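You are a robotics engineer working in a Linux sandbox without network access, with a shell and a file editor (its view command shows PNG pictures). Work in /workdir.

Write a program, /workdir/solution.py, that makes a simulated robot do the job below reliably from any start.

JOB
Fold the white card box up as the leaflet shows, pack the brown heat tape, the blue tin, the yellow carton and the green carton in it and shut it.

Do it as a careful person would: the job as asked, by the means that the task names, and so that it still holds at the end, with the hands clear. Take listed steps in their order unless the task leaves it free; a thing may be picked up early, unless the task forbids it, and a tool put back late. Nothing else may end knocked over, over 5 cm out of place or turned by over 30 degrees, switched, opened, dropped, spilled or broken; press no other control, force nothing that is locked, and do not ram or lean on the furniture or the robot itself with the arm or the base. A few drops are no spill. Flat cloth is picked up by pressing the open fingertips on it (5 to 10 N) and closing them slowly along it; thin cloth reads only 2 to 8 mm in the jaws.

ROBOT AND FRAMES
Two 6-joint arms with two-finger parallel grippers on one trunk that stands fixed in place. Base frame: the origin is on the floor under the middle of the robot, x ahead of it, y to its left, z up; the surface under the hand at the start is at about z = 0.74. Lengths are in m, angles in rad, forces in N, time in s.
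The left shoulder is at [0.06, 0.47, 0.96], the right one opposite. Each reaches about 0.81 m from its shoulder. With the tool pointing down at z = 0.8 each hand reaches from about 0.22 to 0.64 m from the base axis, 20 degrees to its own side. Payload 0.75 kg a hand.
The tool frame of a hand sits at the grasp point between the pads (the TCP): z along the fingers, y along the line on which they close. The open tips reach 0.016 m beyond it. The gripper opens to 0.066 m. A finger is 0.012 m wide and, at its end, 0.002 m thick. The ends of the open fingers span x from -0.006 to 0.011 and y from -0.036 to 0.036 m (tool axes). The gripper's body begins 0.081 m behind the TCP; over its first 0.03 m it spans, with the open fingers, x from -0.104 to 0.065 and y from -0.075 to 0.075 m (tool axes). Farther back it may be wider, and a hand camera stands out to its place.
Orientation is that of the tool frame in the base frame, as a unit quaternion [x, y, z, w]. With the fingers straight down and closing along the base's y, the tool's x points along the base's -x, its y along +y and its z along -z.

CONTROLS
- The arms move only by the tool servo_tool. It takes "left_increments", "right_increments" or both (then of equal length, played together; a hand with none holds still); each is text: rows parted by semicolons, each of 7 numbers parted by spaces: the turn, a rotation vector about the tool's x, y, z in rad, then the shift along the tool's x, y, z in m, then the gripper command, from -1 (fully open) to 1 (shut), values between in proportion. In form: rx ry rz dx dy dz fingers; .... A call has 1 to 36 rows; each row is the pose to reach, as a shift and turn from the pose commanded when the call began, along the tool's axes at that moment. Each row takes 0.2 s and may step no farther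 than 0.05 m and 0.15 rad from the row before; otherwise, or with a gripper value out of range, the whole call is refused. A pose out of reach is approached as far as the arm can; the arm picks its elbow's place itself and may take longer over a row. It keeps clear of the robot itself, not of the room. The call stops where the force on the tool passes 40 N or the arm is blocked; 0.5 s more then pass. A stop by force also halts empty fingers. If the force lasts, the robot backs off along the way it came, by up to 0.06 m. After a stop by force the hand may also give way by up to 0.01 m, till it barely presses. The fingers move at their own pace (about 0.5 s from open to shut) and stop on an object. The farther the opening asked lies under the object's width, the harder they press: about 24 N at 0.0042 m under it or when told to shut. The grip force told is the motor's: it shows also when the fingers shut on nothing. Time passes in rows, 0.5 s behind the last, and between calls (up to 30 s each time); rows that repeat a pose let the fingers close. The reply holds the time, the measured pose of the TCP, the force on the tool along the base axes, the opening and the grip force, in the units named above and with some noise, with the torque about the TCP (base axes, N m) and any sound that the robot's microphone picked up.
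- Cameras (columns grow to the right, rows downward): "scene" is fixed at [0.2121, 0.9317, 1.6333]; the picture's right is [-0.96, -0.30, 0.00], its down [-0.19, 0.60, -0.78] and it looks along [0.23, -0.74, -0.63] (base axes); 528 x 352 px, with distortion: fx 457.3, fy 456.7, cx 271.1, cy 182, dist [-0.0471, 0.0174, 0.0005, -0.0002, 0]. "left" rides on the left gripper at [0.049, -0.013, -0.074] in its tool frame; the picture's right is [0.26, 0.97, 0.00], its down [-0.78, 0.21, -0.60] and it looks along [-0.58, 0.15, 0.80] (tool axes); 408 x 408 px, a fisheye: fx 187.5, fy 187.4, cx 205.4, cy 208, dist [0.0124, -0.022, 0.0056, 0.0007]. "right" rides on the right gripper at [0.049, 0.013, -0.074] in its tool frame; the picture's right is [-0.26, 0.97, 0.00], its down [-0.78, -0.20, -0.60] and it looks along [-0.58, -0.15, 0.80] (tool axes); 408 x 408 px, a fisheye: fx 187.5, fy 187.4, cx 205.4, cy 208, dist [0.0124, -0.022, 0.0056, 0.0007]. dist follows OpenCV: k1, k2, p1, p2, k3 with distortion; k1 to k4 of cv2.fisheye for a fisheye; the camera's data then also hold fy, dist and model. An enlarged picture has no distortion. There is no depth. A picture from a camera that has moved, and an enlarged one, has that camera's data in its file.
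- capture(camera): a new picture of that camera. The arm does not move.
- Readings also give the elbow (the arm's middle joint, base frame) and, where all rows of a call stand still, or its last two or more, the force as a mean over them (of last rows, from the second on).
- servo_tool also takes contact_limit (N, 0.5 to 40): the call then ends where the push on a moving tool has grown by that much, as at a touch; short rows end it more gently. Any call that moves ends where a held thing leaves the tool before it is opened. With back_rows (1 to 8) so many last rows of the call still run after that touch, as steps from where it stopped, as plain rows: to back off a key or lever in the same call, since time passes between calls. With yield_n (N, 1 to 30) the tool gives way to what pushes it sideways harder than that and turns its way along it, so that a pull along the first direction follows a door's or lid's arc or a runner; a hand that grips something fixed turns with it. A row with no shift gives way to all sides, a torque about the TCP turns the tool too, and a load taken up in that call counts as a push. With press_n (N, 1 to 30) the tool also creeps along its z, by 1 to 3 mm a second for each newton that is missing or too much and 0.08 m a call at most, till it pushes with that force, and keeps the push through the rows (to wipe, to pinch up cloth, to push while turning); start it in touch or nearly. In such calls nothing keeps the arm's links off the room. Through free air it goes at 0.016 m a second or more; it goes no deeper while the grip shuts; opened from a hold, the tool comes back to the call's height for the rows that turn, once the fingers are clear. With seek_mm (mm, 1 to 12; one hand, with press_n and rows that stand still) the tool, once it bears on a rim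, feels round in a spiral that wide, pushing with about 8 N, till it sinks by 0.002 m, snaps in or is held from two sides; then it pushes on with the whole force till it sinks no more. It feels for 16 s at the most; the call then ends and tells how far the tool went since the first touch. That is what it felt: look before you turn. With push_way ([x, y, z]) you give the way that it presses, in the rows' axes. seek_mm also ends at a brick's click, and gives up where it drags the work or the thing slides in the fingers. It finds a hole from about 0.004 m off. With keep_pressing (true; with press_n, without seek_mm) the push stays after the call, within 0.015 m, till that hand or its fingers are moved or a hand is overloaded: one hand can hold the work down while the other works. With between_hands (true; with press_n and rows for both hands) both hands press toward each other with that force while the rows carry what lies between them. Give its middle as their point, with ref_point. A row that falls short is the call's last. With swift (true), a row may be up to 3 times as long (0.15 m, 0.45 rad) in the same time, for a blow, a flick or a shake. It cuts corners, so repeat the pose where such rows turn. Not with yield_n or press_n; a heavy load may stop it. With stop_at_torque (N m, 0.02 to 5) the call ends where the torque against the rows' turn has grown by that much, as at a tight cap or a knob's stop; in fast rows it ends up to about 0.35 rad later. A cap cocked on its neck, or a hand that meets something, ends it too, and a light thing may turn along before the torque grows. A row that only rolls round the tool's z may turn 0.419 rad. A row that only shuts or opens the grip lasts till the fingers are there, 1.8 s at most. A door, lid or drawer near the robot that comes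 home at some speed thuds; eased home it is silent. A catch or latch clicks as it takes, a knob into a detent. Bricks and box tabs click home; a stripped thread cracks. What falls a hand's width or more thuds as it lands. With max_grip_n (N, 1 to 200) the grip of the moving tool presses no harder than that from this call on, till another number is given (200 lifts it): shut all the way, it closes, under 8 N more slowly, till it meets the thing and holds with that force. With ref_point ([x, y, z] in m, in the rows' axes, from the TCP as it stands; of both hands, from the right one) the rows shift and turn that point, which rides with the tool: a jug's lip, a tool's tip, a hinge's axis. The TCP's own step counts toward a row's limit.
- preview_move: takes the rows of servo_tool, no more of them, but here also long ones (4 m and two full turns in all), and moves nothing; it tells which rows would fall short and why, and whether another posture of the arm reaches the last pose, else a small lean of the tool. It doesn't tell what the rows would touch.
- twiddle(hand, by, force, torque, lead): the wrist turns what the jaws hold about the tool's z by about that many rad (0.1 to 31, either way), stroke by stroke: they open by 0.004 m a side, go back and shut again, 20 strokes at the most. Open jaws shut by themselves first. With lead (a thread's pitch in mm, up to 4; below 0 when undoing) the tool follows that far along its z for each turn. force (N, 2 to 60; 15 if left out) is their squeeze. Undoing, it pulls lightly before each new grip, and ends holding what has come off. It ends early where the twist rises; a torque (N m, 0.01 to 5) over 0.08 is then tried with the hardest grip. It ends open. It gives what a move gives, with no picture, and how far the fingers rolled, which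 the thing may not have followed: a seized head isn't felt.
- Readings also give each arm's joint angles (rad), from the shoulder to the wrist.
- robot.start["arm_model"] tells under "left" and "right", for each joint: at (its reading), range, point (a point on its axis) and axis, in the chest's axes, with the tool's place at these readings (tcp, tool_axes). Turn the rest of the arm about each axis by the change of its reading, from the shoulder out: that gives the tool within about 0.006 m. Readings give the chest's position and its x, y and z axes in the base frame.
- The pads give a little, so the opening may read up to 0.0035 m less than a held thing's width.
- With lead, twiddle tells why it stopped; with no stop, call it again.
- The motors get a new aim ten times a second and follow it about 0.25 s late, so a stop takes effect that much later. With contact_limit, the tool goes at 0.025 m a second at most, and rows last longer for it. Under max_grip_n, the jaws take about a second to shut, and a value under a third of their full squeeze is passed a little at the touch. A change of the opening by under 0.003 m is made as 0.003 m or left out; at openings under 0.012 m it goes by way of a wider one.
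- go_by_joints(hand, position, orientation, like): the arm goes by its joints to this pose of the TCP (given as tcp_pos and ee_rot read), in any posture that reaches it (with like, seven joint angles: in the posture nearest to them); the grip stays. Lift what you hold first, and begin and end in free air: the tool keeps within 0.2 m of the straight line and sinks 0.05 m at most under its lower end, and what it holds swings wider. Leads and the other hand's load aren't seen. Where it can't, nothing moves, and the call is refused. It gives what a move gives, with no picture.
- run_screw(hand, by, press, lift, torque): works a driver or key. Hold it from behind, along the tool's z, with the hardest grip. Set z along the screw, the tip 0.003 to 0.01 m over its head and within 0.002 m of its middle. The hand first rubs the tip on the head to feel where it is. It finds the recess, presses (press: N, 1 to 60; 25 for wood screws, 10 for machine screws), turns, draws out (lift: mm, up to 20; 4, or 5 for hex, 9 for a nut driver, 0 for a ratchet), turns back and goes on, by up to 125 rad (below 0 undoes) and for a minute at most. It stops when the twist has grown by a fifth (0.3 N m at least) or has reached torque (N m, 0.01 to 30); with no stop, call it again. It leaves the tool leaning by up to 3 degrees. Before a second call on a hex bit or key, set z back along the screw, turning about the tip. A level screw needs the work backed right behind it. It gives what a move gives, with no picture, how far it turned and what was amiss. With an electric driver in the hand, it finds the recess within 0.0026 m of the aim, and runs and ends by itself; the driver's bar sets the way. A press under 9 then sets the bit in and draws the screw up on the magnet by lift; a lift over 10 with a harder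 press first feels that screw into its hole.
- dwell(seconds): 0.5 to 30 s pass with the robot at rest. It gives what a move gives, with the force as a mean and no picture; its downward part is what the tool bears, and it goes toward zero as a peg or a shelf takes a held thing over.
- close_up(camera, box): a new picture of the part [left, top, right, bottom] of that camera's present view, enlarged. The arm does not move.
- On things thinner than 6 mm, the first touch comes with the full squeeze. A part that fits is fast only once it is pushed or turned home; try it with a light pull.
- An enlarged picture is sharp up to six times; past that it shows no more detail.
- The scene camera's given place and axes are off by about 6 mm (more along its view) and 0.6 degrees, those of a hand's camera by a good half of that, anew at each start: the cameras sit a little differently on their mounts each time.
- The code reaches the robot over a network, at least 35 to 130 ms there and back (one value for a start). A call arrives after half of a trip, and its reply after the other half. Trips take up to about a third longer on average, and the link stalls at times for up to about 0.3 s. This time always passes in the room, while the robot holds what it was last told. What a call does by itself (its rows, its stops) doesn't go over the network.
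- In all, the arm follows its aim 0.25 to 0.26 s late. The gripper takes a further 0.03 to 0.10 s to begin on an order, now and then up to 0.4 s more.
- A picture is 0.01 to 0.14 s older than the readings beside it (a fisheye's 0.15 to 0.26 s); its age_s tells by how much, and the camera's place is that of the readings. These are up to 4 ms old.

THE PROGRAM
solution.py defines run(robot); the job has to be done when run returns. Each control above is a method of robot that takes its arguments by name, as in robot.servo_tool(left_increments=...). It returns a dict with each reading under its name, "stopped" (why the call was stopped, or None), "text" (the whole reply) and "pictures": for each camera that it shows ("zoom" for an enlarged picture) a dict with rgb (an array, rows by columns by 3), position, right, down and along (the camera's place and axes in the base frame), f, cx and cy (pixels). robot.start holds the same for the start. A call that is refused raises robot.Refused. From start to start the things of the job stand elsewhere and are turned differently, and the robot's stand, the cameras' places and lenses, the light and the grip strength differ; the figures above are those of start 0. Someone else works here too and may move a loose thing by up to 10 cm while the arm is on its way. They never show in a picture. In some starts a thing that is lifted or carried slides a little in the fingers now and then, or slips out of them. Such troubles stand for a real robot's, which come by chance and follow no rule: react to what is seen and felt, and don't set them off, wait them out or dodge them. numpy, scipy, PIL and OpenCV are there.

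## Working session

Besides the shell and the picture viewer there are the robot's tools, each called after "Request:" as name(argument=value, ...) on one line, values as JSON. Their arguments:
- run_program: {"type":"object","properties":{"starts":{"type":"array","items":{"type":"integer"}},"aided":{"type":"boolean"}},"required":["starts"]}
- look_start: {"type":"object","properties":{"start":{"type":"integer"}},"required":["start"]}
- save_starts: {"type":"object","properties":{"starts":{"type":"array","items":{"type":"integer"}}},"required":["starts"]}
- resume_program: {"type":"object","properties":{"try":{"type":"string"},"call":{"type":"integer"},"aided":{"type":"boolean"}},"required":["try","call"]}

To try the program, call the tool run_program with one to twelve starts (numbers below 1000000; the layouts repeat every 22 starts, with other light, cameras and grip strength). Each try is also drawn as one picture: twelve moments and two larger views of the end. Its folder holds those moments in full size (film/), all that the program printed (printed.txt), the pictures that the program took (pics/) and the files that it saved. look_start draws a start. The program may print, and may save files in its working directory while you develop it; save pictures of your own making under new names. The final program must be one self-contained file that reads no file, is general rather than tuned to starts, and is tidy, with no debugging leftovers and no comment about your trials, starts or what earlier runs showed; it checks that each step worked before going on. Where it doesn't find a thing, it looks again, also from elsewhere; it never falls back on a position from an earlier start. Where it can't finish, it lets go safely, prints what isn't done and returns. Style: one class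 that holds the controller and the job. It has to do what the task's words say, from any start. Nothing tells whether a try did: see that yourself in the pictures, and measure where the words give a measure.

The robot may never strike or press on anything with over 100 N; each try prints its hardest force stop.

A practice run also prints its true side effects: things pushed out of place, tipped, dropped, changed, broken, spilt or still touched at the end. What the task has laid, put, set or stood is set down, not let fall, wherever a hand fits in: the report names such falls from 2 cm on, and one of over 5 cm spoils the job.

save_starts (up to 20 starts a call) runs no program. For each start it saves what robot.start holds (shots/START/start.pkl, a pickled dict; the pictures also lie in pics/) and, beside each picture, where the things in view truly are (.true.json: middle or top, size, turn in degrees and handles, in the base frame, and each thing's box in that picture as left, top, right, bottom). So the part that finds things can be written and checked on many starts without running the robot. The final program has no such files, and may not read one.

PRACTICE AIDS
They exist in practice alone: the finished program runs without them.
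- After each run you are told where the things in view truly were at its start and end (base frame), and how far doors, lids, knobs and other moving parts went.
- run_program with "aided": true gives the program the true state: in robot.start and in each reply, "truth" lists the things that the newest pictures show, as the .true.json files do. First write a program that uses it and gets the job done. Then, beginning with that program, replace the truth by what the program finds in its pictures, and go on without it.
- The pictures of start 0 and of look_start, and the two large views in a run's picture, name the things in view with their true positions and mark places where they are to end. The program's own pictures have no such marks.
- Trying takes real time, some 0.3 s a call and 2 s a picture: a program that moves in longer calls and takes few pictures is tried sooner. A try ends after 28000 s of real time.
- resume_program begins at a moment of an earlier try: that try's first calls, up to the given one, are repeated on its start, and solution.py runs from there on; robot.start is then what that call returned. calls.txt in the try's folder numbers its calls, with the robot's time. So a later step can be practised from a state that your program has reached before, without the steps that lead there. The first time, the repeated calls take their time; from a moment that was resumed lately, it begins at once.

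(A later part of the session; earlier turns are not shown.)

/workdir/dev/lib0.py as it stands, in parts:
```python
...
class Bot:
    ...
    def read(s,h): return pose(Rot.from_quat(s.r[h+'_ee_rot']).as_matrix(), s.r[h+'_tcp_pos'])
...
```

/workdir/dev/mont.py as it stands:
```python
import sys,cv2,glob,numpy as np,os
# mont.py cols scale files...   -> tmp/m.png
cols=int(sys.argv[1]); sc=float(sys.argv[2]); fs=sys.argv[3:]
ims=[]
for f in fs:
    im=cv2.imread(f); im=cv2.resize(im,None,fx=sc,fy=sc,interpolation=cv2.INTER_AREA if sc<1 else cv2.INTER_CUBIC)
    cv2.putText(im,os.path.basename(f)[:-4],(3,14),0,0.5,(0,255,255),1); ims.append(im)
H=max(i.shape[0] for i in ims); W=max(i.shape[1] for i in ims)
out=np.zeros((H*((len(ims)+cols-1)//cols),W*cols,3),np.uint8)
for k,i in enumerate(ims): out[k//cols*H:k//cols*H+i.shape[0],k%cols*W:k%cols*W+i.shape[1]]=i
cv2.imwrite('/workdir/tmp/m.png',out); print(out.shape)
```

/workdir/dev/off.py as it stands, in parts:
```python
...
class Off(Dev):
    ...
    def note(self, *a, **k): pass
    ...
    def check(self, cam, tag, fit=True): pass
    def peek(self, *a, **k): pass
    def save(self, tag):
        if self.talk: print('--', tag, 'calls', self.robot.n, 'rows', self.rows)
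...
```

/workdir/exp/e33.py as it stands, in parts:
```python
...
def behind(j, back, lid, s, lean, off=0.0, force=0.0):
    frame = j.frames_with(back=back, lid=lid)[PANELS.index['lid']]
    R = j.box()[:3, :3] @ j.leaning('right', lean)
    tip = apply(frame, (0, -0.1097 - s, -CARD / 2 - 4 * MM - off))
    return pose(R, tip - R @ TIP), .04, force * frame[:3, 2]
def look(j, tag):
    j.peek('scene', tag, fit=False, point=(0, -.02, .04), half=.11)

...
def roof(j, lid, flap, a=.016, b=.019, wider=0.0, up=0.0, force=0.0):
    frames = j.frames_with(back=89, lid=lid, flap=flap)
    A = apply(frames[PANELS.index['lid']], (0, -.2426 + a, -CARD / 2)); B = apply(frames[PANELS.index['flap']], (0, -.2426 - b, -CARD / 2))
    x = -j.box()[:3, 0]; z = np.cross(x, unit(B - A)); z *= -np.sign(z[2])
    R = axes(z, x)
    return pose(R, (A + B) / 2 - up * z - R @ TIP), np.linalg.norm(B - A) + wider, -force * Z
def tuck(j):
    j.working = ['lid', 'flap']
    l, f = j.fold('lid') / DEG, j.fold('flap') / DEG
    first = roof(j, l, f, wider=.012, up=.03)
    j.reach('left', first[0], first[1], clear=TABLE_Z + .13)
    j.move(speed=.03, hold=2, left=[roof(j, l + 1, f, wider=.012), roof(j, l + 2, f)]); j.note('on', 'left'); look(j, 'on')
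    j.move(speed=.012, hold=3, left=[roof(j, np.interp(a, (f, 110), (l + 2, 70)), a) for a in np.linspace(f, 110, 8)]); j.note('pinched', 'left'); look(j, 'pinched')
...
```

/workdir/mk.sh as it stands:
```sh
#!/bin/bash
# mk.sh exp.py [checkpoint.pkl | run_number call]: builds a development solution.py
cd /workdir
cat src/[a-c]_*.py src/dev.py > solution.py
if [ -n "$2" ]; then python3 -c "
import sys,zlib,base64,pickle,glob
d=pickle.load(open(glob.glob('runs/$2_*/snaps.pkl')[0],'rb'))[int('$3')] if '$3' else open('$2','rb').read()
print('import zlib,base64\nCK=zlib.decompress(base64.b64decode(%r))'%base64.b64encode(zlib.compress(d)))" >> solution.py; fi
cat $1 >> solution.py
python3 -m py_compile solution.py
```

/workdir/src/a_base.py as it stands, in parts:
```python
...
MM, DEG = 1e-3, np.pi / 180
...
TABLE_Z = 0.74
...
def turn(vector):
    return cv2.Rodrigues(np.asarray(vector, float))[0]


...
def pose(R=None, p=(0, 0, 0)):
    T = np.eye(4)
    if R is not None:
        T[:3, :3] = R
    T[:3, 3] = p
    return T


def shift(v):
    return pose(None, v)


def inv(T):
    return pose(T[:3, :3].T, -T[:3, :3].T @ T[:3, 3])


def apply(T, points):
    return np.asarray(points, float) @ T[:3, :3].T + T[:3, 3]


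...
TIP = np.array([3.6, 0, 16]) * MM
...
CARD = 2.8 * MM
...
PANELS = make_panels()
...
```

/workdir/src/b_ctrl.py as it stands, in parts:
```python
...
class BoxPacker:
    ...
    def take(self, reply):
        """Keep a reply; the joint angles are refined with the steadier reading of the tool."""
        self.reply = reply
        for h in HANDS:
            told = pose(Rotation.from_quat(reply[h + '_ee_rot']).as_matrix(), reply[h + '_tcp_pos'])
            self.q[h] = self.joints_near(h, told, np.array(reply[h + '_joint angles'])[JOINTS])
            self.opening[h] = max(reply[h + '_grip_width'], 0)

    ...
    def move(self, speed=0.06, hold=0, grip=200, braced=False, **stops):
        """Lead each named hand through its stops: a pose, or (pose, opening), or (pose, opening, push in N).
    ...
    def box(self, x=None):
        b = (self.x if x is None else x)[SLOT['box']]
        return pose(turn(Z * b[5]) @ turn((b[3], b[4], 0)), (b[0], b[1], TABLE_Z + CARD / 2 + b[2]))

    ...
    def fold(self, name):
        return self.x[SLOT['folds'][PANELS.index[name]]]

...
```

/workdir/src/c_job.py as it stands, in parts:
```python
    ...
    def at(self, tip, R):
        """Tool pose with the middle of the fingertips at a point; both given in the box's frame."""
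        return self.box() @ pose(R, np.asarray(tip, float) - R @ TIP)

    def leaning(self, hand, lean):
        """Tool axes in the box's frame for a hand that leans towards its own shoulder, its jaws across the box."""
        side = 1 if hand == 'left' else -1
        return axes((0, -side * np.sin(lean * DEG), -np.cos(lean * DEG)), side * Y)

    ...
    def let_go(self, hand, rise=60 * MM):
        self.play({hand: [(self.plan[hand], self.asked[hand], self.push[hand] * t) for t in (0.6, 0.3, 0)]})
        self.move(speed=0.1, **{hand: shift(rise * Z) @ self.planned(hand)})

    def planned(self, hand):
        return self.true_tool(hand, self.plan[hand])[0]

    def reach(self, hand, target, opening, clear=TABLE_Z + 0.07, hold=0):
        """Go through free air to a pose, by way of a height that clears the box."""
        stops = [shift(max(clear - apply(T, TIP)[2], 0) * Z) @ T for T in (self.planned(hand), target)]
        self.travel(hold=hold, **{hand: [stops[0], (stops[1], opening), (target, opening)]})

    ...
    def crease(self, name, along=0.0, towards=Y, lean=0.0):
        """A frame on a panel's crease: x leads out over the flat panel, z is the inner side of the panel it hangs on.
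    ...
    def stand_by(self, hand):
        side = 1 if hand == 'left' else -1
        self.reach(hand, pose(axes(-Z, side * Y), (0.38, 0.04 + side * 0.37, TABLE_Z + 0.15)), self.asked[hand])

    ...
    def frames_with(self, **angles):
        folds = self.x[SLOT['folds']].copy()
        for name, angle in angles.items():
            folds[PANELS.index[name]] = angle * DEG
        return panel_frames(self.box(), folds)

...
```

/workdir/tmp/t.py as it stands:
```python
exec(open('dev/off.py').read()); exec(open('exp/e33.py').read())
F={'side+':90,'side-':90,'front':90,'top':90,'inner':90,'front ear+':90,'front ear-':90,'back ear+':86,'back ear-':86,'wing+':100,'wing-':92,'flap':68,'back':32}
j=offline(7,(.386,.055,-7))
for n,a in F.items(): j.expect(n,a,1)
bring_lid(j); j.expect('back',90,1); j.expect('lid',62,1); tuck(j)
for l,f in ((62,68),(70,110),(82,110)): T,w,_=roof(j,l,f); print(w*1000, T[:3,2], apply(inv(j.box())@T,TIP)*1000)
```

Request:
resume_program(try="052_start7", call=305, aided=true)

```text
start 7: the program ran to its end; ended at 636 s after 20 calls; force stops 1, the hardest at 40 N; side effects: spares box front is still touched; spares box lid is still touched; picture: runs/055_start7/film.png
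truly, at the start (base frame, m): white card box middle [0.401, 0.051, 0.741], turned 175.0 degrees; brown heat tape middle [0.572, 0.182, 0.748], turned -19.0 degrees; white card box inside top [0.401, 0.05, 0.743], turned 175.0 degrees; blue tin middle [0.584, 0.081, 0.748], turned -91.0 degrees; yellow carton middle [0.565, -0.011, 0.748], turned -175.0 degrees; green carton middle [0.591, -0.101, 0.748], turned 74.0 degrees; white card box right lid wing middle [0.295, -0.119, 0.741], turned to 0.0 degrees (shut 90.0, open 0.0); white card box lid middle [0.386, -0.124, 0.741], turned to 0.0 degrees (shut 90.0, open 0.0); white card box lid flap middle [0.379, -0.205, 0.741], turned to 0.0 degrees (shut 90.0, open 0.0); white card box right back ear middle [0.293, -0.03, 0.741], turned to 0.0 degrees (shut 90.0, open 0.0); white card box back wall middle [0.393, -0.039, 0.741], turned to -0.0 degrees (shut 90.0, open 0.0); brass thumb nut middle [0.325, -0.313, 0.773], turned -90.0 degrees; white card box right front ear middle [0.309, 0.151, 0.741], turned to 0.0 degrees (shut 90.0, open 0.0); white card box left lid wing middle [0.476, -0.135, 0.741], turned to 0.0 degrees (shut 90.0, open 0.0); white card box wall top middle [0.411, 0.164, 0.741], turned to 0.0 degrees (shut 90.0, open 0.0); white card box front wall middle [0.409, 0.142, 0.741], turned to -0.0 degrees (shut 90.0, open 0.0)
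truly, at the end (base frame, m): white card box middle [0.408, 0.077, 0.741], turned 175.0 degrees; brown heat tape middle [0.572, 0.182, 0.748], turned -19.0 degrees; blue tin middle [0.584, 0.081, 0.748], turned -91.0 degrees; yellow carton middle [0.565, -0.011, 0.748], turned -175.0 degrees; green carton middle [0.591, -0.101, 0.748], turned 74.0 degrees; white card box lid flap middle [0.388, -0.137, 0.846], turned to 68.3 degrees (shut 90.0, open 0.0); white card box lid middle [0.393, -0.083, 0.796], turned to -0.2 degrees (shut 90.0, open 0.0); white card box left lid wing middle [0.467, -0.085, 0.81], turned to 102.6 degrees (shut 90.0, open 0.0); white card box right lid wing middle [0.317, -0.07, 0.81], turned to 89.2 degrees (shut 90.0, open 0.0); white card box right side middle [0.327, 0.085, 0.761], turned to 89.8 degrees (shut 90.0, open 0.0); white card box left side middle [0.49, 0.069, 0.761], turned to 89.2 degrees (shut 90.0, open 0.0); white card box back wall middle [0.4, -0.01, 0.752], turned to 31.8 degrees (shut 90.0, open 0.0); white card box right back ear middle [0.342, 0.013, 0.76], turned to 85.8 degrees (shut 90.0, open 0.0); white card box left back ear middle [0.461, 0.001, 0.761], turned to 83.9 degrees (shut 90.0, open 0.0); brass thumb nut middle [0.325, -0.313, 0.773], turned -90.0 degrees; folded pink t-shirt middle [0.451, 0.394, 0.771], turned -89.0 degrees
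truly, parts that move: white card box right lid wing turns from 90 (shut) to 0 (open) degrees: 0 at the start, 0 to 172 on the way, 89.2 at the end; white card box lid turns from 90 (shut) to 0 (open) degrees: 0 at the start, -0.2 to 5.3 on the way, -0.2 at the end; white card box lid flap turns from 90 (shut) to 0 (open) degrees: 0 at the start, 0 to 68.4 on the way, 68.3 at the end; white card box right back ear turns from 90 (shut) to 0 (open) degrees: 0 at the start, 0 to 87.8 on the way, 85.8 at the end; white card box back wall turns from 90 (shut) to 0 (open) degrees: -0 at the start, -0.2 to 68.9 on the way, 31.8 at the end; white card box right front ear turns from 90 (shut) to 0 (open) degrees: 0 at the start, 0 to 0 on the way, 0 at the end; white card box left lid wing turns from 90 (shut) to 0 (open) degrees: 0 at the start, 0 to 172 on the way, 102.6 at the end; white card box wall top turns from 90 (shut) to 0 (open) degrees: 0 at the start, 0 to 82.7 on the way, 82.7 at the end
   #311 pinch r w 3.0/4N miss [-0.1 -1.8  1.2] F [3.2 6.0 0.2]
   #312 half r w 2.5/8N miss [ 1.1 -4.9 -2.3] F [ -3.6 -12.4  -1.6]
#313 half 387 55 -7 | back 33 | lid 4 | wing- 90
   #314 lifted r w 2.5/8N miss [ 1.5 -2.7  0.5] F [ -6.9 -20.6   1.7]
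#316 lifted 387 55 -7 | back 69 | back ear+ 88 | back ear- 88
#319 rest 387 55 -7 | back 32 | lid 0 | back ear+ 84 | back ear- 86
CHECKPOINT lifted call 319
^^
  File "solution.py", line 433, in move
    self.play(routes, hold, max_grip_n=grip)
    ~~~~~~~~~^^^^^^^^^^^^^^^^^^^^^^^^^^^^^^^
  File "solution.py", line 474, in play
    raise Stopped(why or 'a move fell short')
<run_path>.Stopped: stopped in row 8 (right hand): the force on the tool passed its limit at 40 N (the readings are from after the stop); the commanded pose is now the measured one

CHECKPOINT end call 325
```

```bash
cd /workdir && ls runs/055_start7/film; tail -5 runs/055_start7/calls.txt | cut -c1-200; python3 - <<'E'
import cv2,glob,numpy as np
f=sorted(glob.glob('runs/055_start7/film/*.png'))[-3:]
cv2.imwrite('tmp/m.png',np.hstack([cv2.resize(cv2.imread(x)[90:330,250:490],None,fx=2,fy=2,interpolation=cv2.INTER_CUBIC) for x in f]))
E
```

```text
00_534s.png
01_534s.png
02_563s.png
03_563s.png
04_563s.png
05_593s.png
06_593s.png
07_627s.png
08_627s.png
09_627s.png
10_636s.png
11_636s.png
321 624.3 s servo_tool
322 626.5 s servo_tool
323 628.8 s servo_tool
324 633.8 s servo_tool
325 636.1 s servo_tool
```

View /workdir/tmp/m.png

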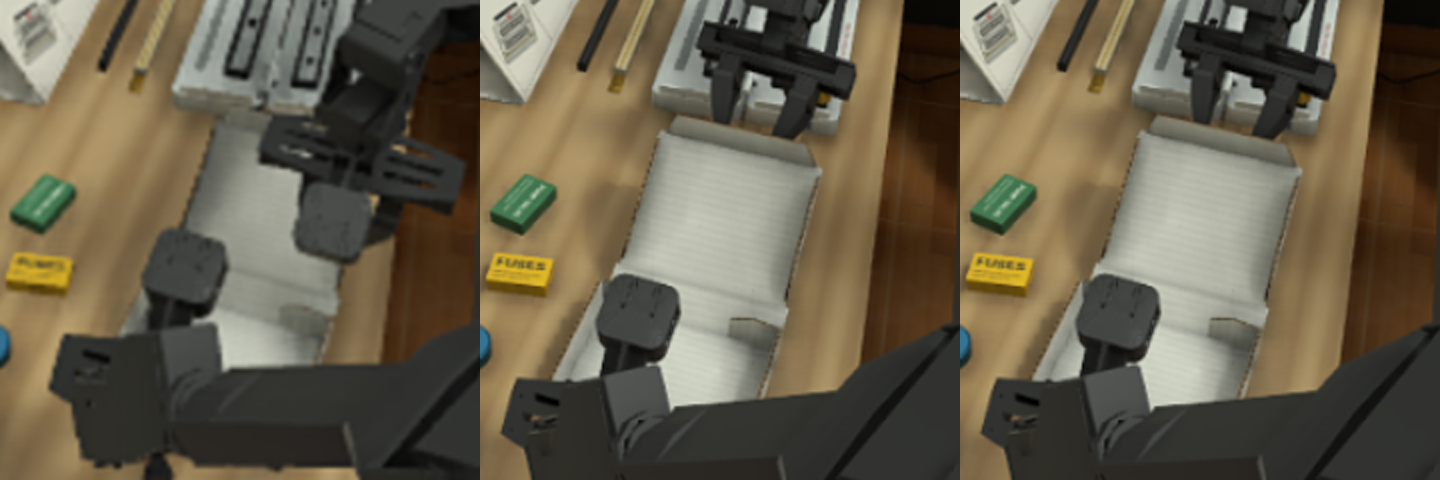

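```bash
cd /workdir && python3 - <<'E'
a=open('exp/e33.py').read().split('def bring_lid')[0]; b='def roof'+open('exp/e33.py').read().split('def roof')[1].split('def job')[0]
open('exp/e34.py','w').write(a+b+'''
def under(j, back, lid):
    frame = j.frames_with(back=back, lid=lid)[PANELS.index['lid']]
    R = j.box()[:3, :3] @ j.leaning('right', 55)
    return pose(R, apply(frame, (0, -0.244, -CARD / 2)) - R @ np.array([-8.2, 0, -4]) * MM), .04
def bring_lid(j):
    j.working = ['lid']
    j.let_go('left')
    R = j.leaning('left', 42)
    j.reach('left', j.at((0, .068, .065), R), .05)
    j.move(speed=.02, hold=1, left=[j.at((0, .068, .043), R), (j.at((0, .068, .043), R), .05, j.box()[:3, :3] @ (0, -2, -12))])
    b = j.fold('back') / DEG
    first = under(j, b - 6, 0)
    j.reach('right', shift(j.box()[:3, :3] @ (0, -.02, .005)) @ first[0], .04, clear=TABLE_Z + .17)
    j.move(speed=.06, hold=2, right=[first, under(j, b, 0), under(j, b + 6, 4), under(j, 45, 9), behind(j, 52, 14, .113, 55), behind(j, 58, 14, .08, 55), behind(j, 66, 12, .05, 55, force=1)])
    j.check('left', 'slid', fit=False)
    j.move(speed=.05, hold=2, right=[behind(j, *a, 55, force=2) for a in ((78, 16, .048), (88, 32, .048), (90, 45, .048), (90, 58, .048), (90, 72, .048))])
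    j.check('left', 'brought', fit=False)
    j.move(speed=.03, hold=1, left=[(j.at((0, .069, .043), j.leaning('left', 42)), .05), j.at((0, .09, .06), j.leaning('left', 42))])
    j.stand_by('left'); j.peek('scene', 'free', point=(0, -.02, .04), half=.11)
def job(j):
    bring_lid(j); j.save('brought'); tuck(j)
''')
E
sed -i 's/e33/e34/' tmp/t.py; python3 tmp/t.py | head -5; ./mk.sh exp/e34.py 055 319
```

```text
   ['<module>', 'bring_lid', 'move'] 52 F:front 0 l; F:top 0 l; F:inner 4 l
   ['<module>', 'bring_lid', 'move'] 56 box 0 rcam/lid; F:flap -1 r
   ['<module>', 'bring_lid', 'move'] 58 box 0 rcam/flap
   ['<module>', 'bring_lid', 'move'] 60 F:front 1 l; F:top 1 l; F:inner 5 l
   ['<module>', 'tuck', 'move'] 40 F:lid -1 l; F:flap -1 l
```

Request:
resume_program(try="055_start7", call=319, aided=true)

```text
start 7: the program ran to its end; ended at 664 s after 18 calls; force stops 0; side effects: spares box lid is still touched; spares box flap is still touched; picture: runs/056_start7/film.png
truly, at the start (base frame, m): white card box middle [0.401, 0.051, 0.741], turned 175.0 degrees; brown heat tape middle [0.572, 0.182, 0.748], turned -19.0 degrees; white card box inside top [0.401, 0.05, 0.743], turned 175.0 degrees; blue tin middle [0.584, 0.081, 0.748], turned -91.0 degrees; yellow carton middle [0.565, -0.011, 0.748], turned -175.0 degrees; green carton middle [0.591, -0.101, 0.748], turned 74.0 degrees; white card box right lid wing middle [0.295, -0.119, 0.741], turned to 0.0 degrees (shut 90.0, open 0.0); white card box lid middle [0.386, -0.124, 0.741], turned to 0.0 degrees (shut 90.0, open 0.0); white card box lid flap middle [0.379, -0.205, 0.741], turned to 0.0 degrees (shut 90.0, open 0.0); white card box right back ear middle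 [0.293, -0.03, 0.741], turned to 0.0 degrees (shut 90.0, open 0.0); white card box back wall middle [0.393, -0.039, 0.741], turned to -0.0 degrees (shut 90.0, open 0.0); brass thumb nut middle [0.325, -0.313, 0.773], turned -90.0 degrees; white card box right front ear middle [0.309, 0.151, 0.741], turned to 0.0 degrees (shut 90.0, open 0.0); white card box left lid wing middle [0.476, -0.135, 0.741], turned to 0.0 degrees (shut 90.0, open 0.0); white card box wall top middle [0.411, 0.164, 0.741], turned to 0.0 degrees (shut 90.0, open 0.0); white card box front wall middle [0.409, 0.142, 0.741], turned to -0.0 degrees (shut 90.0, open 0.0)
truly, at the end (base frame, m): white card box middle [0.388, 0.055, 0.741], turned 171.0 degrees; brown heat tape middle [0.572, 0.182, 0.748], turned -19.0 degrees; blue tin middle [0.584, 0.081, 0.748], turned -91.0 degrees; yellow carton middle [0.565, -0.011, 0.748], turned -175.0 degrees; green carton middle [0.591, -0.101, 0.748], turned 74.0 degrees; white card box lid flap middle [0.398, 0.113, 0.812], turned to 87.6 degrees (shut 90.0, open 0.0); white card box lid middle [0.387, 0.046, 0.802], turned to 70.2 degrees (shut 90.0, open 0.0); white card box wall top middle [0.4, 0.122, 0.78], turned to 82.8 degrees (shut 90.0, open 0.0); white card box back wall middle [0.377, -0.016, 0.761], turned to 89.7 degrees (shut 90.0, open 0.0); white card box front wall middle [0.4, 0.126, 0.761], turned to 89.2 degrees (shut 90.0, open 0.0); white card box right back ear middle [0.318, -0.003, 0.76], turned to 89.5 degrees (shut 90.0, open 0.0); white card box left back ear middle [0.436, -0.023, 0.761], turned to 89.5 degrees (shut 90.0, open 0.0); white card box right lid wing middle [0.312, 0.066, 0.79], turned to 89.2 degrees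 (shut 90.0, open 0.0); white card box right side middle [0.308, 0.068, 0.761], turned to 89.8 degrees (shut 90.0, open 0.0); white card box left side middle [0.469, 0.041, 0.761], turned to 89.2 degrees (shut 90.0, open 0.0); folded pink t-shirt middle [0.451, 0.394, 0.771], turned -89.0 degrees
truly, parts that move: white card box right lid wing turns from 90 (shut) to 0 (open) degrees: 0 at the start, 0 to 91.9 on the way, 89.2 at the end; white card box lid turns from 90 (shut) to 0 (open) degrees: 0 at the start, -0.1 to 70.2 on the way, 70.2 at the end; white card box lid flap turns from 90 (shut) to 0 (open) degrees: 0 at the start, 0 to 87.6 on the way, 87.6 at the end; white card box right back ear turns from 90 (shut) to 0 (open) degrees: 0 at the start, 0 to 90.3 on the way, 89.5 at the end; white card box back wall turns from 90 (shut) to 0 (open) degrees: -0 at the start, -0.1 to 90.8 on the way, 89.7 at the end; white card box right front ear turns from 90 (shut) to 0 (open) degrees: 0 at the start, 0 to 0 on the way, 0 at the end; white card box left lid wing turns from 90 (shut) to 0 (open) degrees: 0 at the start, 0 to 102.6 on the way, 102.5 at the end; white card box wall top turns from 90 (shut) to 0 (open) degrees: 0 at the start, 0 to 82.8 on the way, 82.8 at the end
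#326 slid 387 55 -7 (T 386 55 -8 tilt 1) | front 91 | back 69 | lid 6 | back ear+ 88 | back ear- 88
#328 brought 387 55 -7 | back 91 | lid 68 | back ear+ 90 | back ear- 90
#331 free 388 58 -8 fit 0.79 | lid 66
CHECKPOINT brought call 331
   #333 on l w 30.6/0N miss [-0.6  0.2  2.4] F [ 5.9 -6.1 -2.0]
#334 on 388 58 -8
   #336 pinched l w 22.1/0N miss [1.6 3.5 1.1] F [ 1.0 -0.2  4.8]
#337 pinched 388 58 -8 (T 388 55 -9 tilt 0) | lid 70 | flap 88
CHECKPOINT end call 337
```

```bash
cd /workdir && python3 dev/mont.py 3 1 runs/056_start7/o331*.jpg runs/056_start7/o334*.jpg runs/056_start7/o337*.jpg
```

```text
(354, 1584, 3)
```

View /workdir/tmp/m.png

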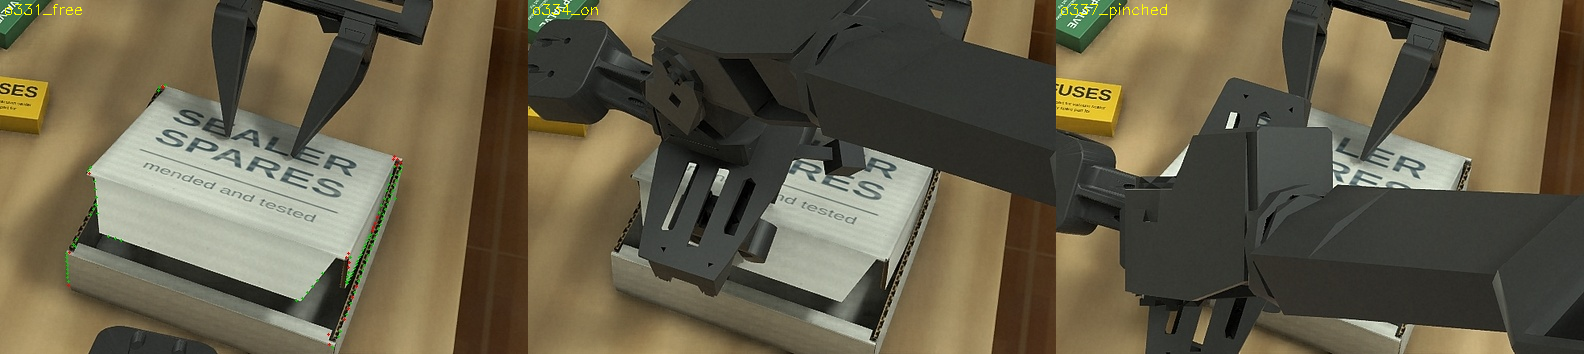

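```bash
cd /workdir && python3 - <<'E'
a=open('exp/e34.py').read().split('def job')[0]
open('exp/e35.py','w').write(a+'''
def job(j):
    for f in (120, 130):
        j.move(speed=.012, hold=3, left=[roof(j, 71, f)]); j.note(f, 'left'); j.check('left', 'pinched', fit=False)
    j.save('pinched')
    j.move(speed=.02, hold=3, left=[roof(j, 78, 130)]); j.note('half', 'left'); j.check('left', 'half', fit=False)
    j.move(speed=.02, hold=3, left=[roof(j, 84, 130, force=3)]); j.note('low', 'left'); j.check('left', 'low', fit=False)
    R = j.crease('front', towards=-X); R = j.box()[:3,:3].T @ R.frame[:3,:3] @ R.upright
    j.move(speed=.02, hold=3, left=[roof(j, 84, 130, wider=.012, force=3)]); j.note('open', 'left'); j.check('left', 'open', fit=False)
    j.move(speed=.02, hold=3, left=[(j.at((0, .055, .052), R), .03), (j.at((0, .045, .050), R), .01), (j.at((0, .045, .040), R), .01, -14 * Z)]); j.note('press', 'left'); j.check('left', 'press', fit=False)
    j.move(speed=.05, right=[shift((0, -.03, .05)) @ j.planned('right')])
    j.let_go('left'); j.stand_by('left'); look(j, 'end')
    j.take(j.robot.dwell(seconds=20)); look(j, 'later')
''')
E
./mk.sh exp/e35.py 056 337
```

```text
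(no output)
```

Request:
resume_program(try="056_start7", call=337, aided=true)

```text
start 7: the program ran to its end; ended at 720 s after 20 calls; force stops 0; side effects: spares box lid is still touched; picture: runs/057_start7/film.png
truly, at the start (base frame, m): white card box middle [0.401, 0.051, 0.741], turned 175.0 degrees; brown heat tape middle [0.572, 0.182, 0.748], turned -19.0 degrees; white card box inside top [0.401, 0.05, 0.743], turned 175.0 degrees; blue tin middle [0.584, 0.081, 0.748], turned -91.0 degrees; yellow carton middle [0.565, -0.011, 0.748], turned -175.0 degrees; green carton middle [0.591, -0.101, 0.748], turned 74.0 degrees; white card box right lid wing middle [0.295, -0.119, 0.741], turned to 0.0 degrees (shut 90.0, open 0.0); white card box lid middle [0.386, -0.124, 0.741], turned to 0.0 degrees (shut 90.0, open 0.0); white card box lid flap middle [0.379, -0.205, 0.741], turned to 0.0 degrees (shut 90.0, open 0.0); white card box right back ear middle [0.293, -0.03, 0.741], turned to 0.0 degrees (shut 90.0, open 0.0); white card box back wall middle [0.393, -0.039, 0.741], turned to -0.0 degrees (shut 90.0, open 0.0); brass thumb nut middle [0.325, -0.313, 0.773], turned -90.0 degrees; white card box right front ear middle [0.309, 0.151, 0.741], turned to 0.0 degrees (shut 90.0, open 0.0); white card box left lid wing middle [0.476, -0.135, 0.741], turned to 0.0 degrees (shut 90.0, open 0.0); white card box wall top middle [0.411, 0.164, 0.741], turned to 0.0 degrees (shut 90.0, open 0.0); white card box front wall middle [0.409, 0.142, 0.741], turned to -0.0 degrees (shut 90.0, open 0.0)
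truly, at the end (base frame, m): white card box middle [0.381, 0.018, 0.741], turned 172.0 degrees; brown heat tape middle [0.572, 0.182, 0.748], turned -19.0 degrees; white card box inside top [0.381, 0.017, 0.743], turned 172.0 degrees; blue tin middle [0.584, 0.081, 0.748], turned -91.0 degrees; yellow carton middle [0.565, -0.011, 0.748], turned -175.0 degrees; green carton middle [0.591, -0.101, 0.748], turned 74.0 degrees; white card box lid middle [0.376, -0.023, 0.828], turned to 61.2 degrees (shut 90.0, open 0.0); white card box lid flap middle [0.383, 0.033, 0.874], turned to 68.7 degrees (shut 90.0, open 0.0); white card box left lid wing middle [0.45, -0.022, 0.821], turned to 102.3 degrees (shut 90.0, open 0.0); white card box right lid wing middle [0.301, 0.0, 0.821], turned to 89.2 degrees (shut 90.0, open 0.0); white card box back wall middle [0.37, -0.059, 0.759], turned to 69.1 degrees (shut 90.0, open 0.0); white card box left back ear middle [0.431, -0.058, 0.761], turned to 87.6 degrees (shut 90.0, open 0.0); white card box right back ear middle [0.313, -0.042, 0.76], turned to 87.8 degrees (shut 90.0, open 0.0); white card box wall top middle [0.391, 0.086, 0.78], turned to 83.3 degrees (shut 90.0, open 0.0); white card box left side middle [0.462, 0.007, 0.761], turned to 89.1 degrees (shut 90.0, open 0.0); white card box right side middle [0.301, 0.03, 0.761], turned to 89.7 degrees (shut 90.0, open 0.0)
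truly, parts that move: white card box right lid wing turns from 90 (shut) to 0 (open) degrees: 0 at the start, 0 to 89.2 on the way, 89.2 at the end; white card box lid turns from 90 (shut) to 0 (open) degrees: 0 at the start, 0 to 82.7 on the way, 61.2 at the end; white card box lid flap turns from 90 (shut) to 0 (open) degrees: 0 at the start, 0 to 87.6 on the way, 68.7 at the end; white card box right back ear turns from 90 (shut) to 0 (open) degrees: 0 at the start, 0 to 90.3 on the way, 87.8 at the end; white card box back wall turns from 90 (shut) to 0 (open) degrees: -0 at the start, -0 to 90.8 on the way, 69.1 at the end; white card box right front ear turns from 90 (shut) to 0 (open) degrees: 0 at the start, 0 to 90.1 on the way, 89.5 at the end; white card box left lid wing turns from 90 (shut) to 0 (open) degrees: 0 at the start, 0 to 102.6 on the way, 102.3 at the end; white card box wall top turns from 90 (shut) to 0 (open) degrees: 0 at the start, 0 to 83.3 on the way, 83.3 at the end
   #338 120 l w 19.2/1N miss [1.4 2.6 1.3] F [1.8 0.5 4.0]
#339 pinched 388 58 -8 (T 388 51 -10 tilt 0) | back 88 | lid 74 | flap 85
   #340 130 l w 19.3/0N miss [1.4 3.1 0.8] F [2.1 1.0 3.9]
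#341 pinched 388 58 -8 (T 388 50 -10 tilt 0) | lid 76 | flap 84
CHECKPOINT pinched call 341
   #342 half l w 19.1/0N miss [-0.9  0.3  1.9] F [0.9 0.2 3.6]
#343 half 388 58 -8 (T 386 44 -10 tilt 0) | back 87 | lid 79 | flap 77
   #344 low l w 18.3/0N miss [-0.7  0.3  1.7] F [-9.1  4.2 10.6]
#345 low 388 58 -8 (T 385 40 -9 tilt 0) | flap 74
   #346 open l w 27.9/0N miss [-0.5 -1.8  6.1] F [-7.9  3.3 14.0]
#347 open 388 58 -8 (T 386 39 -10 tilt 0) | flap 69
   #349 press l w 9.5/0N miss [-2.0 11.3 -8.7] F [ 2.5  1.9 13.6]
#350 press 388 58 -8 (T 385 34 -10 tilt 0) | lid 82 | flap 73
#355 end 388 58 -8 (T 380 16 -8 tilt 0) | back 70 | lid 62 | flap 69 | back ear+ 88 | back ear- 88
#357 later 388 58 -8 (T 381 18 -8 tilt 0)
CHECKPOINT end call 357
```

```bash
cd /workdir && python3 - <<'E'
a=open('exp/e34.py').read().split('def job')[0]
open('exp/e36.py','w').write(a+'''
def job(j):
    l, f = j.fold('lid') / DEG, j.fold('flap') / DEG
    first = roof(j, l, f, wider=.014, up=.03)
    j.reach('left', first[0], first[1], clear=TABLE_Z + .13)
    j.move(speed=.03, hold=2, left=[roof(j, l + 4, f, wider=.014)]); j.check('left', 'on', fit=False)
    R = j.leaning('right', 48); V = j.box()[:3, 1]
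    back = lambda off, z, force=0: (j.at((0, -.0765 - off, z), R), .05, force * V)
    j.move(speed=.05, hold=1, right=[shift(.008 * Z - .008 * V) @ j.planned('right'), back(.012, .052), back(.012, .030), back(0, .030)]); j.check('left', 'behind', fit=False); j.save('behind')
    def push(lid, flap, force, down=0, **kw):
        T, w, _ = roof(j, lid, flap, **kw); return T, w, -force * V - down * Z
    for flap, force in ((f, 0), (90, 4), (110, 7)):
        j.move(speed=.012, hold=3, left=[push(l + 4, flap, force)], right=[back(0, .030, force)]); j.note(flap, 'left'); j.note('', 'right'); j.check('left', 'push', fit=False)
    j.save('pushed')
    for lid, down in ((77, 0), (84, 2)):
        j.move(speed=.02, hold=3, left=[push(lid, 110, 7, down)]); j.note(lid, 'left'); j.check('left', 'low', fit=False)
    j.save('low')
''')
E
./mk.sh exp/e36.py 056 331
```

```text
(no output)
```

Request:
resume_program(try="056_start7", call=331, aided=true)

```text
start 7: the program ran to its end; ended at 674 s after 15 calls; force stops 0; side effects: spares box lid is still touched; spares box flap is still touched; picture: runs/058_start7/film.png
truly, at the start (base frame, m): white card box middle [0.401, 0.051, 0.741], turned 175.0 degrees; brown heat tape middle [0.572, 0.182, 0.748], turned -19.0 degrees; white card box inside top [0.401, 0.05, 0.743], turned 175.0 degrees; blue tin middle [0.584, 0.081, 0.748], turned -91.0 degrees; yellow carton middle [0.565, -0.011, 0.748], turned -175.0 degrees; green carton middle [0.591, -0.101, 0.748], turned 74.0 degrees; white card box right lid wing middle [0.295, -0.119, 0.741], turned to 0.0 degrees (shut 90.0, open 0.0); white card box lid middle [0.386, -0.124, 0.741], turned to 0.0 degrees (shut 90.0, open 0.0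); white card box lid flap middle [0.379, -0.205, 0.741], turned to 0.0 degrees (shut 90.0, open 0.0); white card box right back ear middle [0.293, -0.03, 0.741], turned to 0.0 degrees (shut 90.0, open 0.0); white card box back wall middle [0.393, -0.039, 0.741], turned to -0.0 degrees (shut 90.0, open 0.0); brass thumb nut middle [0.325, -0.313, 0.773], turned -90.0 degrees; white card box right front ear middle [0.309, 0.151, 0.741], turned to 0.0 degrees (shut 90.0, open 0.0); white card box left lid wing middle [0.476, -0.135, 0.741], turned to 0.0 degrees (shut 90.0, open 0.0); white card box wall top middle [0.411, 0.164, 0.741], turned to 0.0 degrees (shut 90.0, open 0.0); white card box front wall middle [0.409, 0.142, 0.741], turned to -0.0 degrees (shut 90.0, open 0.0)
truly, at the end (base frame, m): white card box middle [0.38, 0.067, 0.741], turned 173.0 degrees; brown heat tape middle [0.572, 0.182, 0.748], turned -19.0 degrees; white card box inside top [0.38, 0.065, 0.743], turned 173.0 degrees; blue tin middle [0.584, 0.081, 0.748], turned -91.0 degrees; yellow carton middle [0.565, -0.011, 0.748], turned -175.0 degrees; green carton middle [0.591, -0.101, 0.748], turned 74.0 degrees; white card box lid flap middle [0.385, 0.113, 0.802], turned to 147.8 degrees (shut 90.0, open 0.0); white card box back wall middle [0.372, -0.005, 0.761], turned to 89.0 degrees (shut 90.0, open 0.0); white card box wall top middle [0.388, 0.135, 0.78], turned to 82.8 degrees (shut 90.0, open 0.0); white card box lid middle [0.379, 0.059, 0.796], turned to 76.4 degrees (shut 90.0, open 0.0); white card box inner wall middle [0.387, 0.131, 0.762], turned to 96.1 degrees (shut 90.0, open 0.0); white card box front wall middle [0.388, 0.138, 0.761], turned to 89.2 degrees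 (shut 90.0, open 0.0); white card box right back ear middle [0.313, 0.006, 0.76], turned to 89.4 degrees (shut 90.0, open 0.0); white card box right front ear middle [0.33, 0.141, 0.76], turned to 89.5 degrees (shut 90.0, open 0.0); white card box left lid wing middle [0.453, 0.057, 0.784], turned to 102.5 degrees (shut 90.0, open 0.0); white card box right lid wing middle [0.303, 0.074, 0.783], turned to 89.2 degrees (shut 90.0, open 0.0)
truly, parts that move: white card box right lid wing turns from 90 (shut) to 0 (open) degrees: 0 at the start, 0 to 89.2 on the way, 89.2 at the end; white card box lid turns from 90 (shut) to 0 (open) degrees: 0 at the start, 0 to 76.4 on the way, 76.4 at the end; white card box lid flap turns from 90 (shut) to 0 (open) degrees: 0 at the start, 0 to 147.8 on the way, 147.8 at the end; white card box right back ear turns from 90 (shut) to 0 (open) degrees: 0 at the start, 0 to 90.3 on the way, 89.4 at the end; white card box back wall turns from 90 (shut) to 0 (open) degrees: -0 at the start, -0 to 90.8 on the way, 89 at the end; white card box right front ear turns from 90 (shut) to 0 (open) degrees: 0 at the start, 0 to 89.5 on the way, 89.5 at the end; white card box left lid wing turns from 90 (shut) to 0 (open) degrees: 0 at the start, 0 to 102.6 on the way, 102.5 at the end; white card box wall top turns from 90 (shut) to 0 (open) degrees: 0 at the start, 0 to 82.8 on the way, 82.8 at the end
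#334 on 388 58 -8
#336 behind 388 58 -8
CHECKPOINT behind call 336
   #337 68.65651654125939 l w 30.7/1N miss [-1.2  0.9  0.9] F [-1.4  1.4  3.5]
   #337  r w 50.5/0N miss [ 0.9 -0.6  1.8] F [-4.3 -6.5  4.0]
#338 push 388 58 -8 | lid 68 | flap 75
   #339 90 l w 28.2/2N miss [-2.9 -7.9  6.7] F [ 6.9 -1.9 -1.1]
   #339  r w 50.5/0N miss [-3.8  4.7  4.5] F [-2.6 -8.2  3.9]
#340 push 388 58 -8 (T 387 62 -8 tilt 0) | lid 65 | flap 118
   #341 110 l w 22.6/2N miss [-12.4 -20.3   8.0] F [-0.2  2.5  5.0]
   #341  r w 50.5/0N miss [-11.3  11.1   8.9] F [ 1.8 -1.7 -4.9]
#342 push 388 58 -8 (T 380 67 -7 tilt 0) | back 89 | lid 59 | flap 144
CHECKPOINT pushed call 342
   #343 77 l w 22.6/2N miss [-13.0 -21.8  10.1] F [ 2.1 -0.2  5.7]
#344 low 388 58 -8 (T 380 67 -7 tilt 0) | lid 66 | flap 146
   #345 84 l w 22.9/3N miss [-13.4 -20.2   6.2] F [1.9 1.2 5.3]
#346 low 388 58 -8 (T 380 67 -7 tilt 0) | lid 76 | flap 148
CHECKPOINT low call 346
CHECKPOINT end call 346
```

```bash
cd /workdir && python3 - <<'E'
a=open('exp/e34.py').read().split('def job')[0]
open('exp/e37.py','w').write(a+'''
def job(j):
    l, f = 66, 68
    R = j.leaning('right', 48); V = j.box()[:3, 1]
    back = lambda off, z, force=0: (j.at((0, -.0765 - off, z), R), .05, force * V)
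    def push(lid, flap, force, down=0, **kw):
        T, w, _ = roof(j, lid, flap, **kw); return T, w, -force * V - down * Z
    j.move(speed=.012, hold=3, left=[push(70, f, 0), push(72, 108, 1.8)], right=[back(0, .030, 0), back(0, .030, 1.8)]); j.note(108, 'left'); j.note('', 'right'); j.check('left', 'push', fit=False)
    for lid, down in ((79, 0), (85, 2)):
        j.move(speed=.02, hold=3, left=[push(lid, 108, 1.8, down)]); j.note(lid, 'left'); j.check('left', 'low', fit=False)
    j.save('low')
    R = j.crease('front', towards=-X); R = j.box()[:3,:3].T @ R.frame[:3,:3] @ R.upright
    T, w, _ = push(85, 108, 0); inner = apply(inv(j.box()) @ T, TIP + w / 2 * Y * np.sign(-T[:3, 1] @ V)); print(inner * 1000)
    R = turn(-X * 8 * DEG) @ R
    j.move(speed=.02, hold=3, left=[push(85, 108, 0, 1), (j.at(inner + (0, .017, -.002), R), .034, -2 * Z)]); j.note('open', 'left'); j.check('left', 'open', fit=False)
    R = turn(X * 18 * DEG) @ R
    j.move(speed=.02, hold=3, left=[(j.at((0, inner[1] + .017, .043), R), .034, -10 * Z)]); j.note('press', 'left'); j.check('left', 'press', fit=False); j.save('pressed')
    j.move(speed=.05, right=[(shift((0, -.03, .02)) @ j.planned('right'), .05)]); j.check('left', 'back free', fit=False)
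    j.let_go('left'); j.stand_by('left'); look(j, 'end')
    j.take(j.robot.dwell(seconds=20)); look(j, 'later')
''')
E
./mk.sh exp/e37.py 058 336
```

```text
(no output)
```

Request:
resume_program(try="058_start7", call=336, aided=true)

```text
start 7: the program ran to its end; ended at 715 s after 19 calls; force stops 0; side effects: none; picture: runs/059_start7/film.png
truly, at the start (base frame, m): white card box middle [0.401, 0.051, 0.741], turned 175.0 degrees; brown heat tape middle [0.572, 0.182, 0.748], turned -19.0 degrees; white card box inside top [0.401, 0.05, 0.743], turned 175.0 degrees; blue tin middle [0.584, 0.081, 0.748], turned -91.0 degrees; yellow carton middle [0.565, -0.011, 0.748], turned -175.0 degrees; green carton middle [0.591, -0.101, 0.748], turned 74.0 degrees; white card box right lid wing middle [0.295, -0.119, 0.741], turned to 0.0 degrees (shut 90.0, open 0.0); white card box lid middle [0.386, -0.124, 0.741], turned to 0.0 degrees (shut 90.0, open 0.0); white card box lid flap middle [0.379, -0.205, 0.741], turned to 0.0 degrees (shut 90.0, open 0.0); white card box right back ear middle [0.293, -0.03, 0.741], turned to 0.0 degrees (shut 90.0, open 0.0); white card box back wall middle [0.393, -0.039, 0.741], turned to -0.0 degrees (shut 90.0, open 0.0); brass thumb nut middle [0.325, -0.313, 0.773], turned -90.0 degrees; white card box right front ear middle [0.309, 0.151, 0.741], turned to 0.0 degrees (shut 90.0, open 0.0); white card box left lid wing middle [0.476, -0.135, 0.741], turned to 0.0 degrees (shut 90.0, open 0.0); white card box wall top middle [0.411, 0.164, 0.741], turned to 0.0 degrees (shut 90.0, open 0.0); white card box front wall middle [0.409, 0.142, 0.741], turned to -0.0 degrees (shut 90.0,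 open 0.0)
truly, at the end (base frame, m): white card box middle [0.389, 0.066, 0.741], turned 172.0 degrees; brown heat tape middle [0.572, 0.182, 0.748], turned -19.0 degrees; white card box inside top [0.389, 0.064, 0.743], turned 172.0 degrees; blue tin middle [0.584, 0.081, 0.748], turned -91.0 degrees; yellow carton middle [0.565, -0.011, 0.748], turned -175.0 degrees; green carton middle [0.591, -0.101, 0.748], turned 74.0 degrees; white card box back wall middle [0.379, -0.006, 0.761], turned to 86.9 degrees (shut 90.0, open 0.0); white card box right back ear middle [0.32, 0.006, 0.76], turned to 89.2 degrees (shut 90.0, open 0.0); white card box lid middle [0.388, 0.059, 0.776], turned to 95.9 degrees (shut 90.0, open 0.0); folded pink t-shirt middle [0.451, 0.394, 0.771], turned -89.0 degrees; white card box left lid wing middle [0.461, 0.051, 0.762], turned to 102.1 degrees (shut 90.0, open 0.0); white card box right lid wing middle [0.312, 0.071, 0.762], turned to 89.2 degrees (shut 90.0, open 0.0); white card box left side middle [0.47, 0.055, 0.761], turned to 89.6 degrees (shut 90.0, open 0.0); folded grey t-shirt middle [0.448, 0.397, 0.75], turned -91.0 degrees; white card box right side middle [0.308, 0.077, 0.761], turned to 89.7 degrees (shut 90.0, open 0.0); white card box lid flap middle [0.397, 0.125, 0.758], turned to 83.5 degrees (shut 90.0, open 0.0)
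truly, parts that move: white card box right lid wing turns from 90 (shut) to 0 (open) degrees: 0 at the start, 0 to 89.2 on the way, 89.2 at the end; white card box lid turns from 90 (shut) to 0 (open) degrees: 0 at the start, 0 to 95.9 on the way, 95.9 at the end; white card box lid flap turns from 90 (shut) to 0 (open) degrees: 0 at the start, 0 to 122.6 on the way, 83.5 at the end; white card box right back ear turns from 90 (shut) to 0 (open) degrees: 0 at the start, 0 to 90 on the way, 89.2 at the end; white card box back wall turns from 90 (shut) to 0 (open) degrees: -0 at the start, -0 to 90.7 on the way, 86.9 at the end; white card box right front ear turns from 90 (shut) to 0 (open) degrees: 0 at the start, 0 to 89.5 on the way, 89.5 at the end; white card box left lid wing turns from 90 (shut) to 0 (open) degrees: 0 at the start, 0 to 102.1 on the way, 102.1 at the end; white card box wall top turns from 90 (shut) to 0 (open) degrees: 0 at the start, 0 to 82.8 on the way, 82.8 at the end
   #337 108 l w 22.6/1N miss [-0.8 -0.2  2.5] F [1.4 1.5 4.3]
   #337  r w 50.4/0N miss [-3.1  3.1  3.1] F [-3.4 -6.4  4.1]
#338 push 388 58 -8 | lid 68 | flap 118
   #339 79 l w 22.6/1N miss [-1.1 -0.9  2.9] F [1.5 2.7 4.0]
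#340 low 388 58 -8 | lid 75 | flap 122
   #341 85 l w 22.1/0N miss [-1.0 -0.8  3.6] F [-0.2  3.9  9.0]
#342 low 388 58 -8 (T 390 61 -8 tilt 0) | lid 81
CHECKPOINT low call 342
[-0.0 43.8 51.7]
   #344 open l w 34.5/0N miss [-2.2  0.6 -1.2] F [-7.2  6.0  2.8]
#345 open 388 58 -8 (T 389 65 -8 tilt 0) | back 86 | lid 87 | flap 89
   #346 press l w 34.0/0N miss [-4.0  3.6 -7.2] F [-7.2  8.1  8.7]
#347 press 388 58 -8 (T 388 67 -8 tilt 0) | lid 96 | flap 84
CHECKPOINT pressed call 347
#349 back free 388 58 -8 (T 388 67 -8 tilt 0)
#353 end 388 58 -8 (T 389 66 -8 tilt 0)
#355 later 388 58 -8 (T 389 66 -8 tilt 0)
CHECKPOINT end call 355
```

```bash
cd /workdir
python3 dev/mont.py 3 1 runs/059_start7/o342*.jpg runs/059_start7/o355*.jpg
```

```text
(816, 2448, 3)
```

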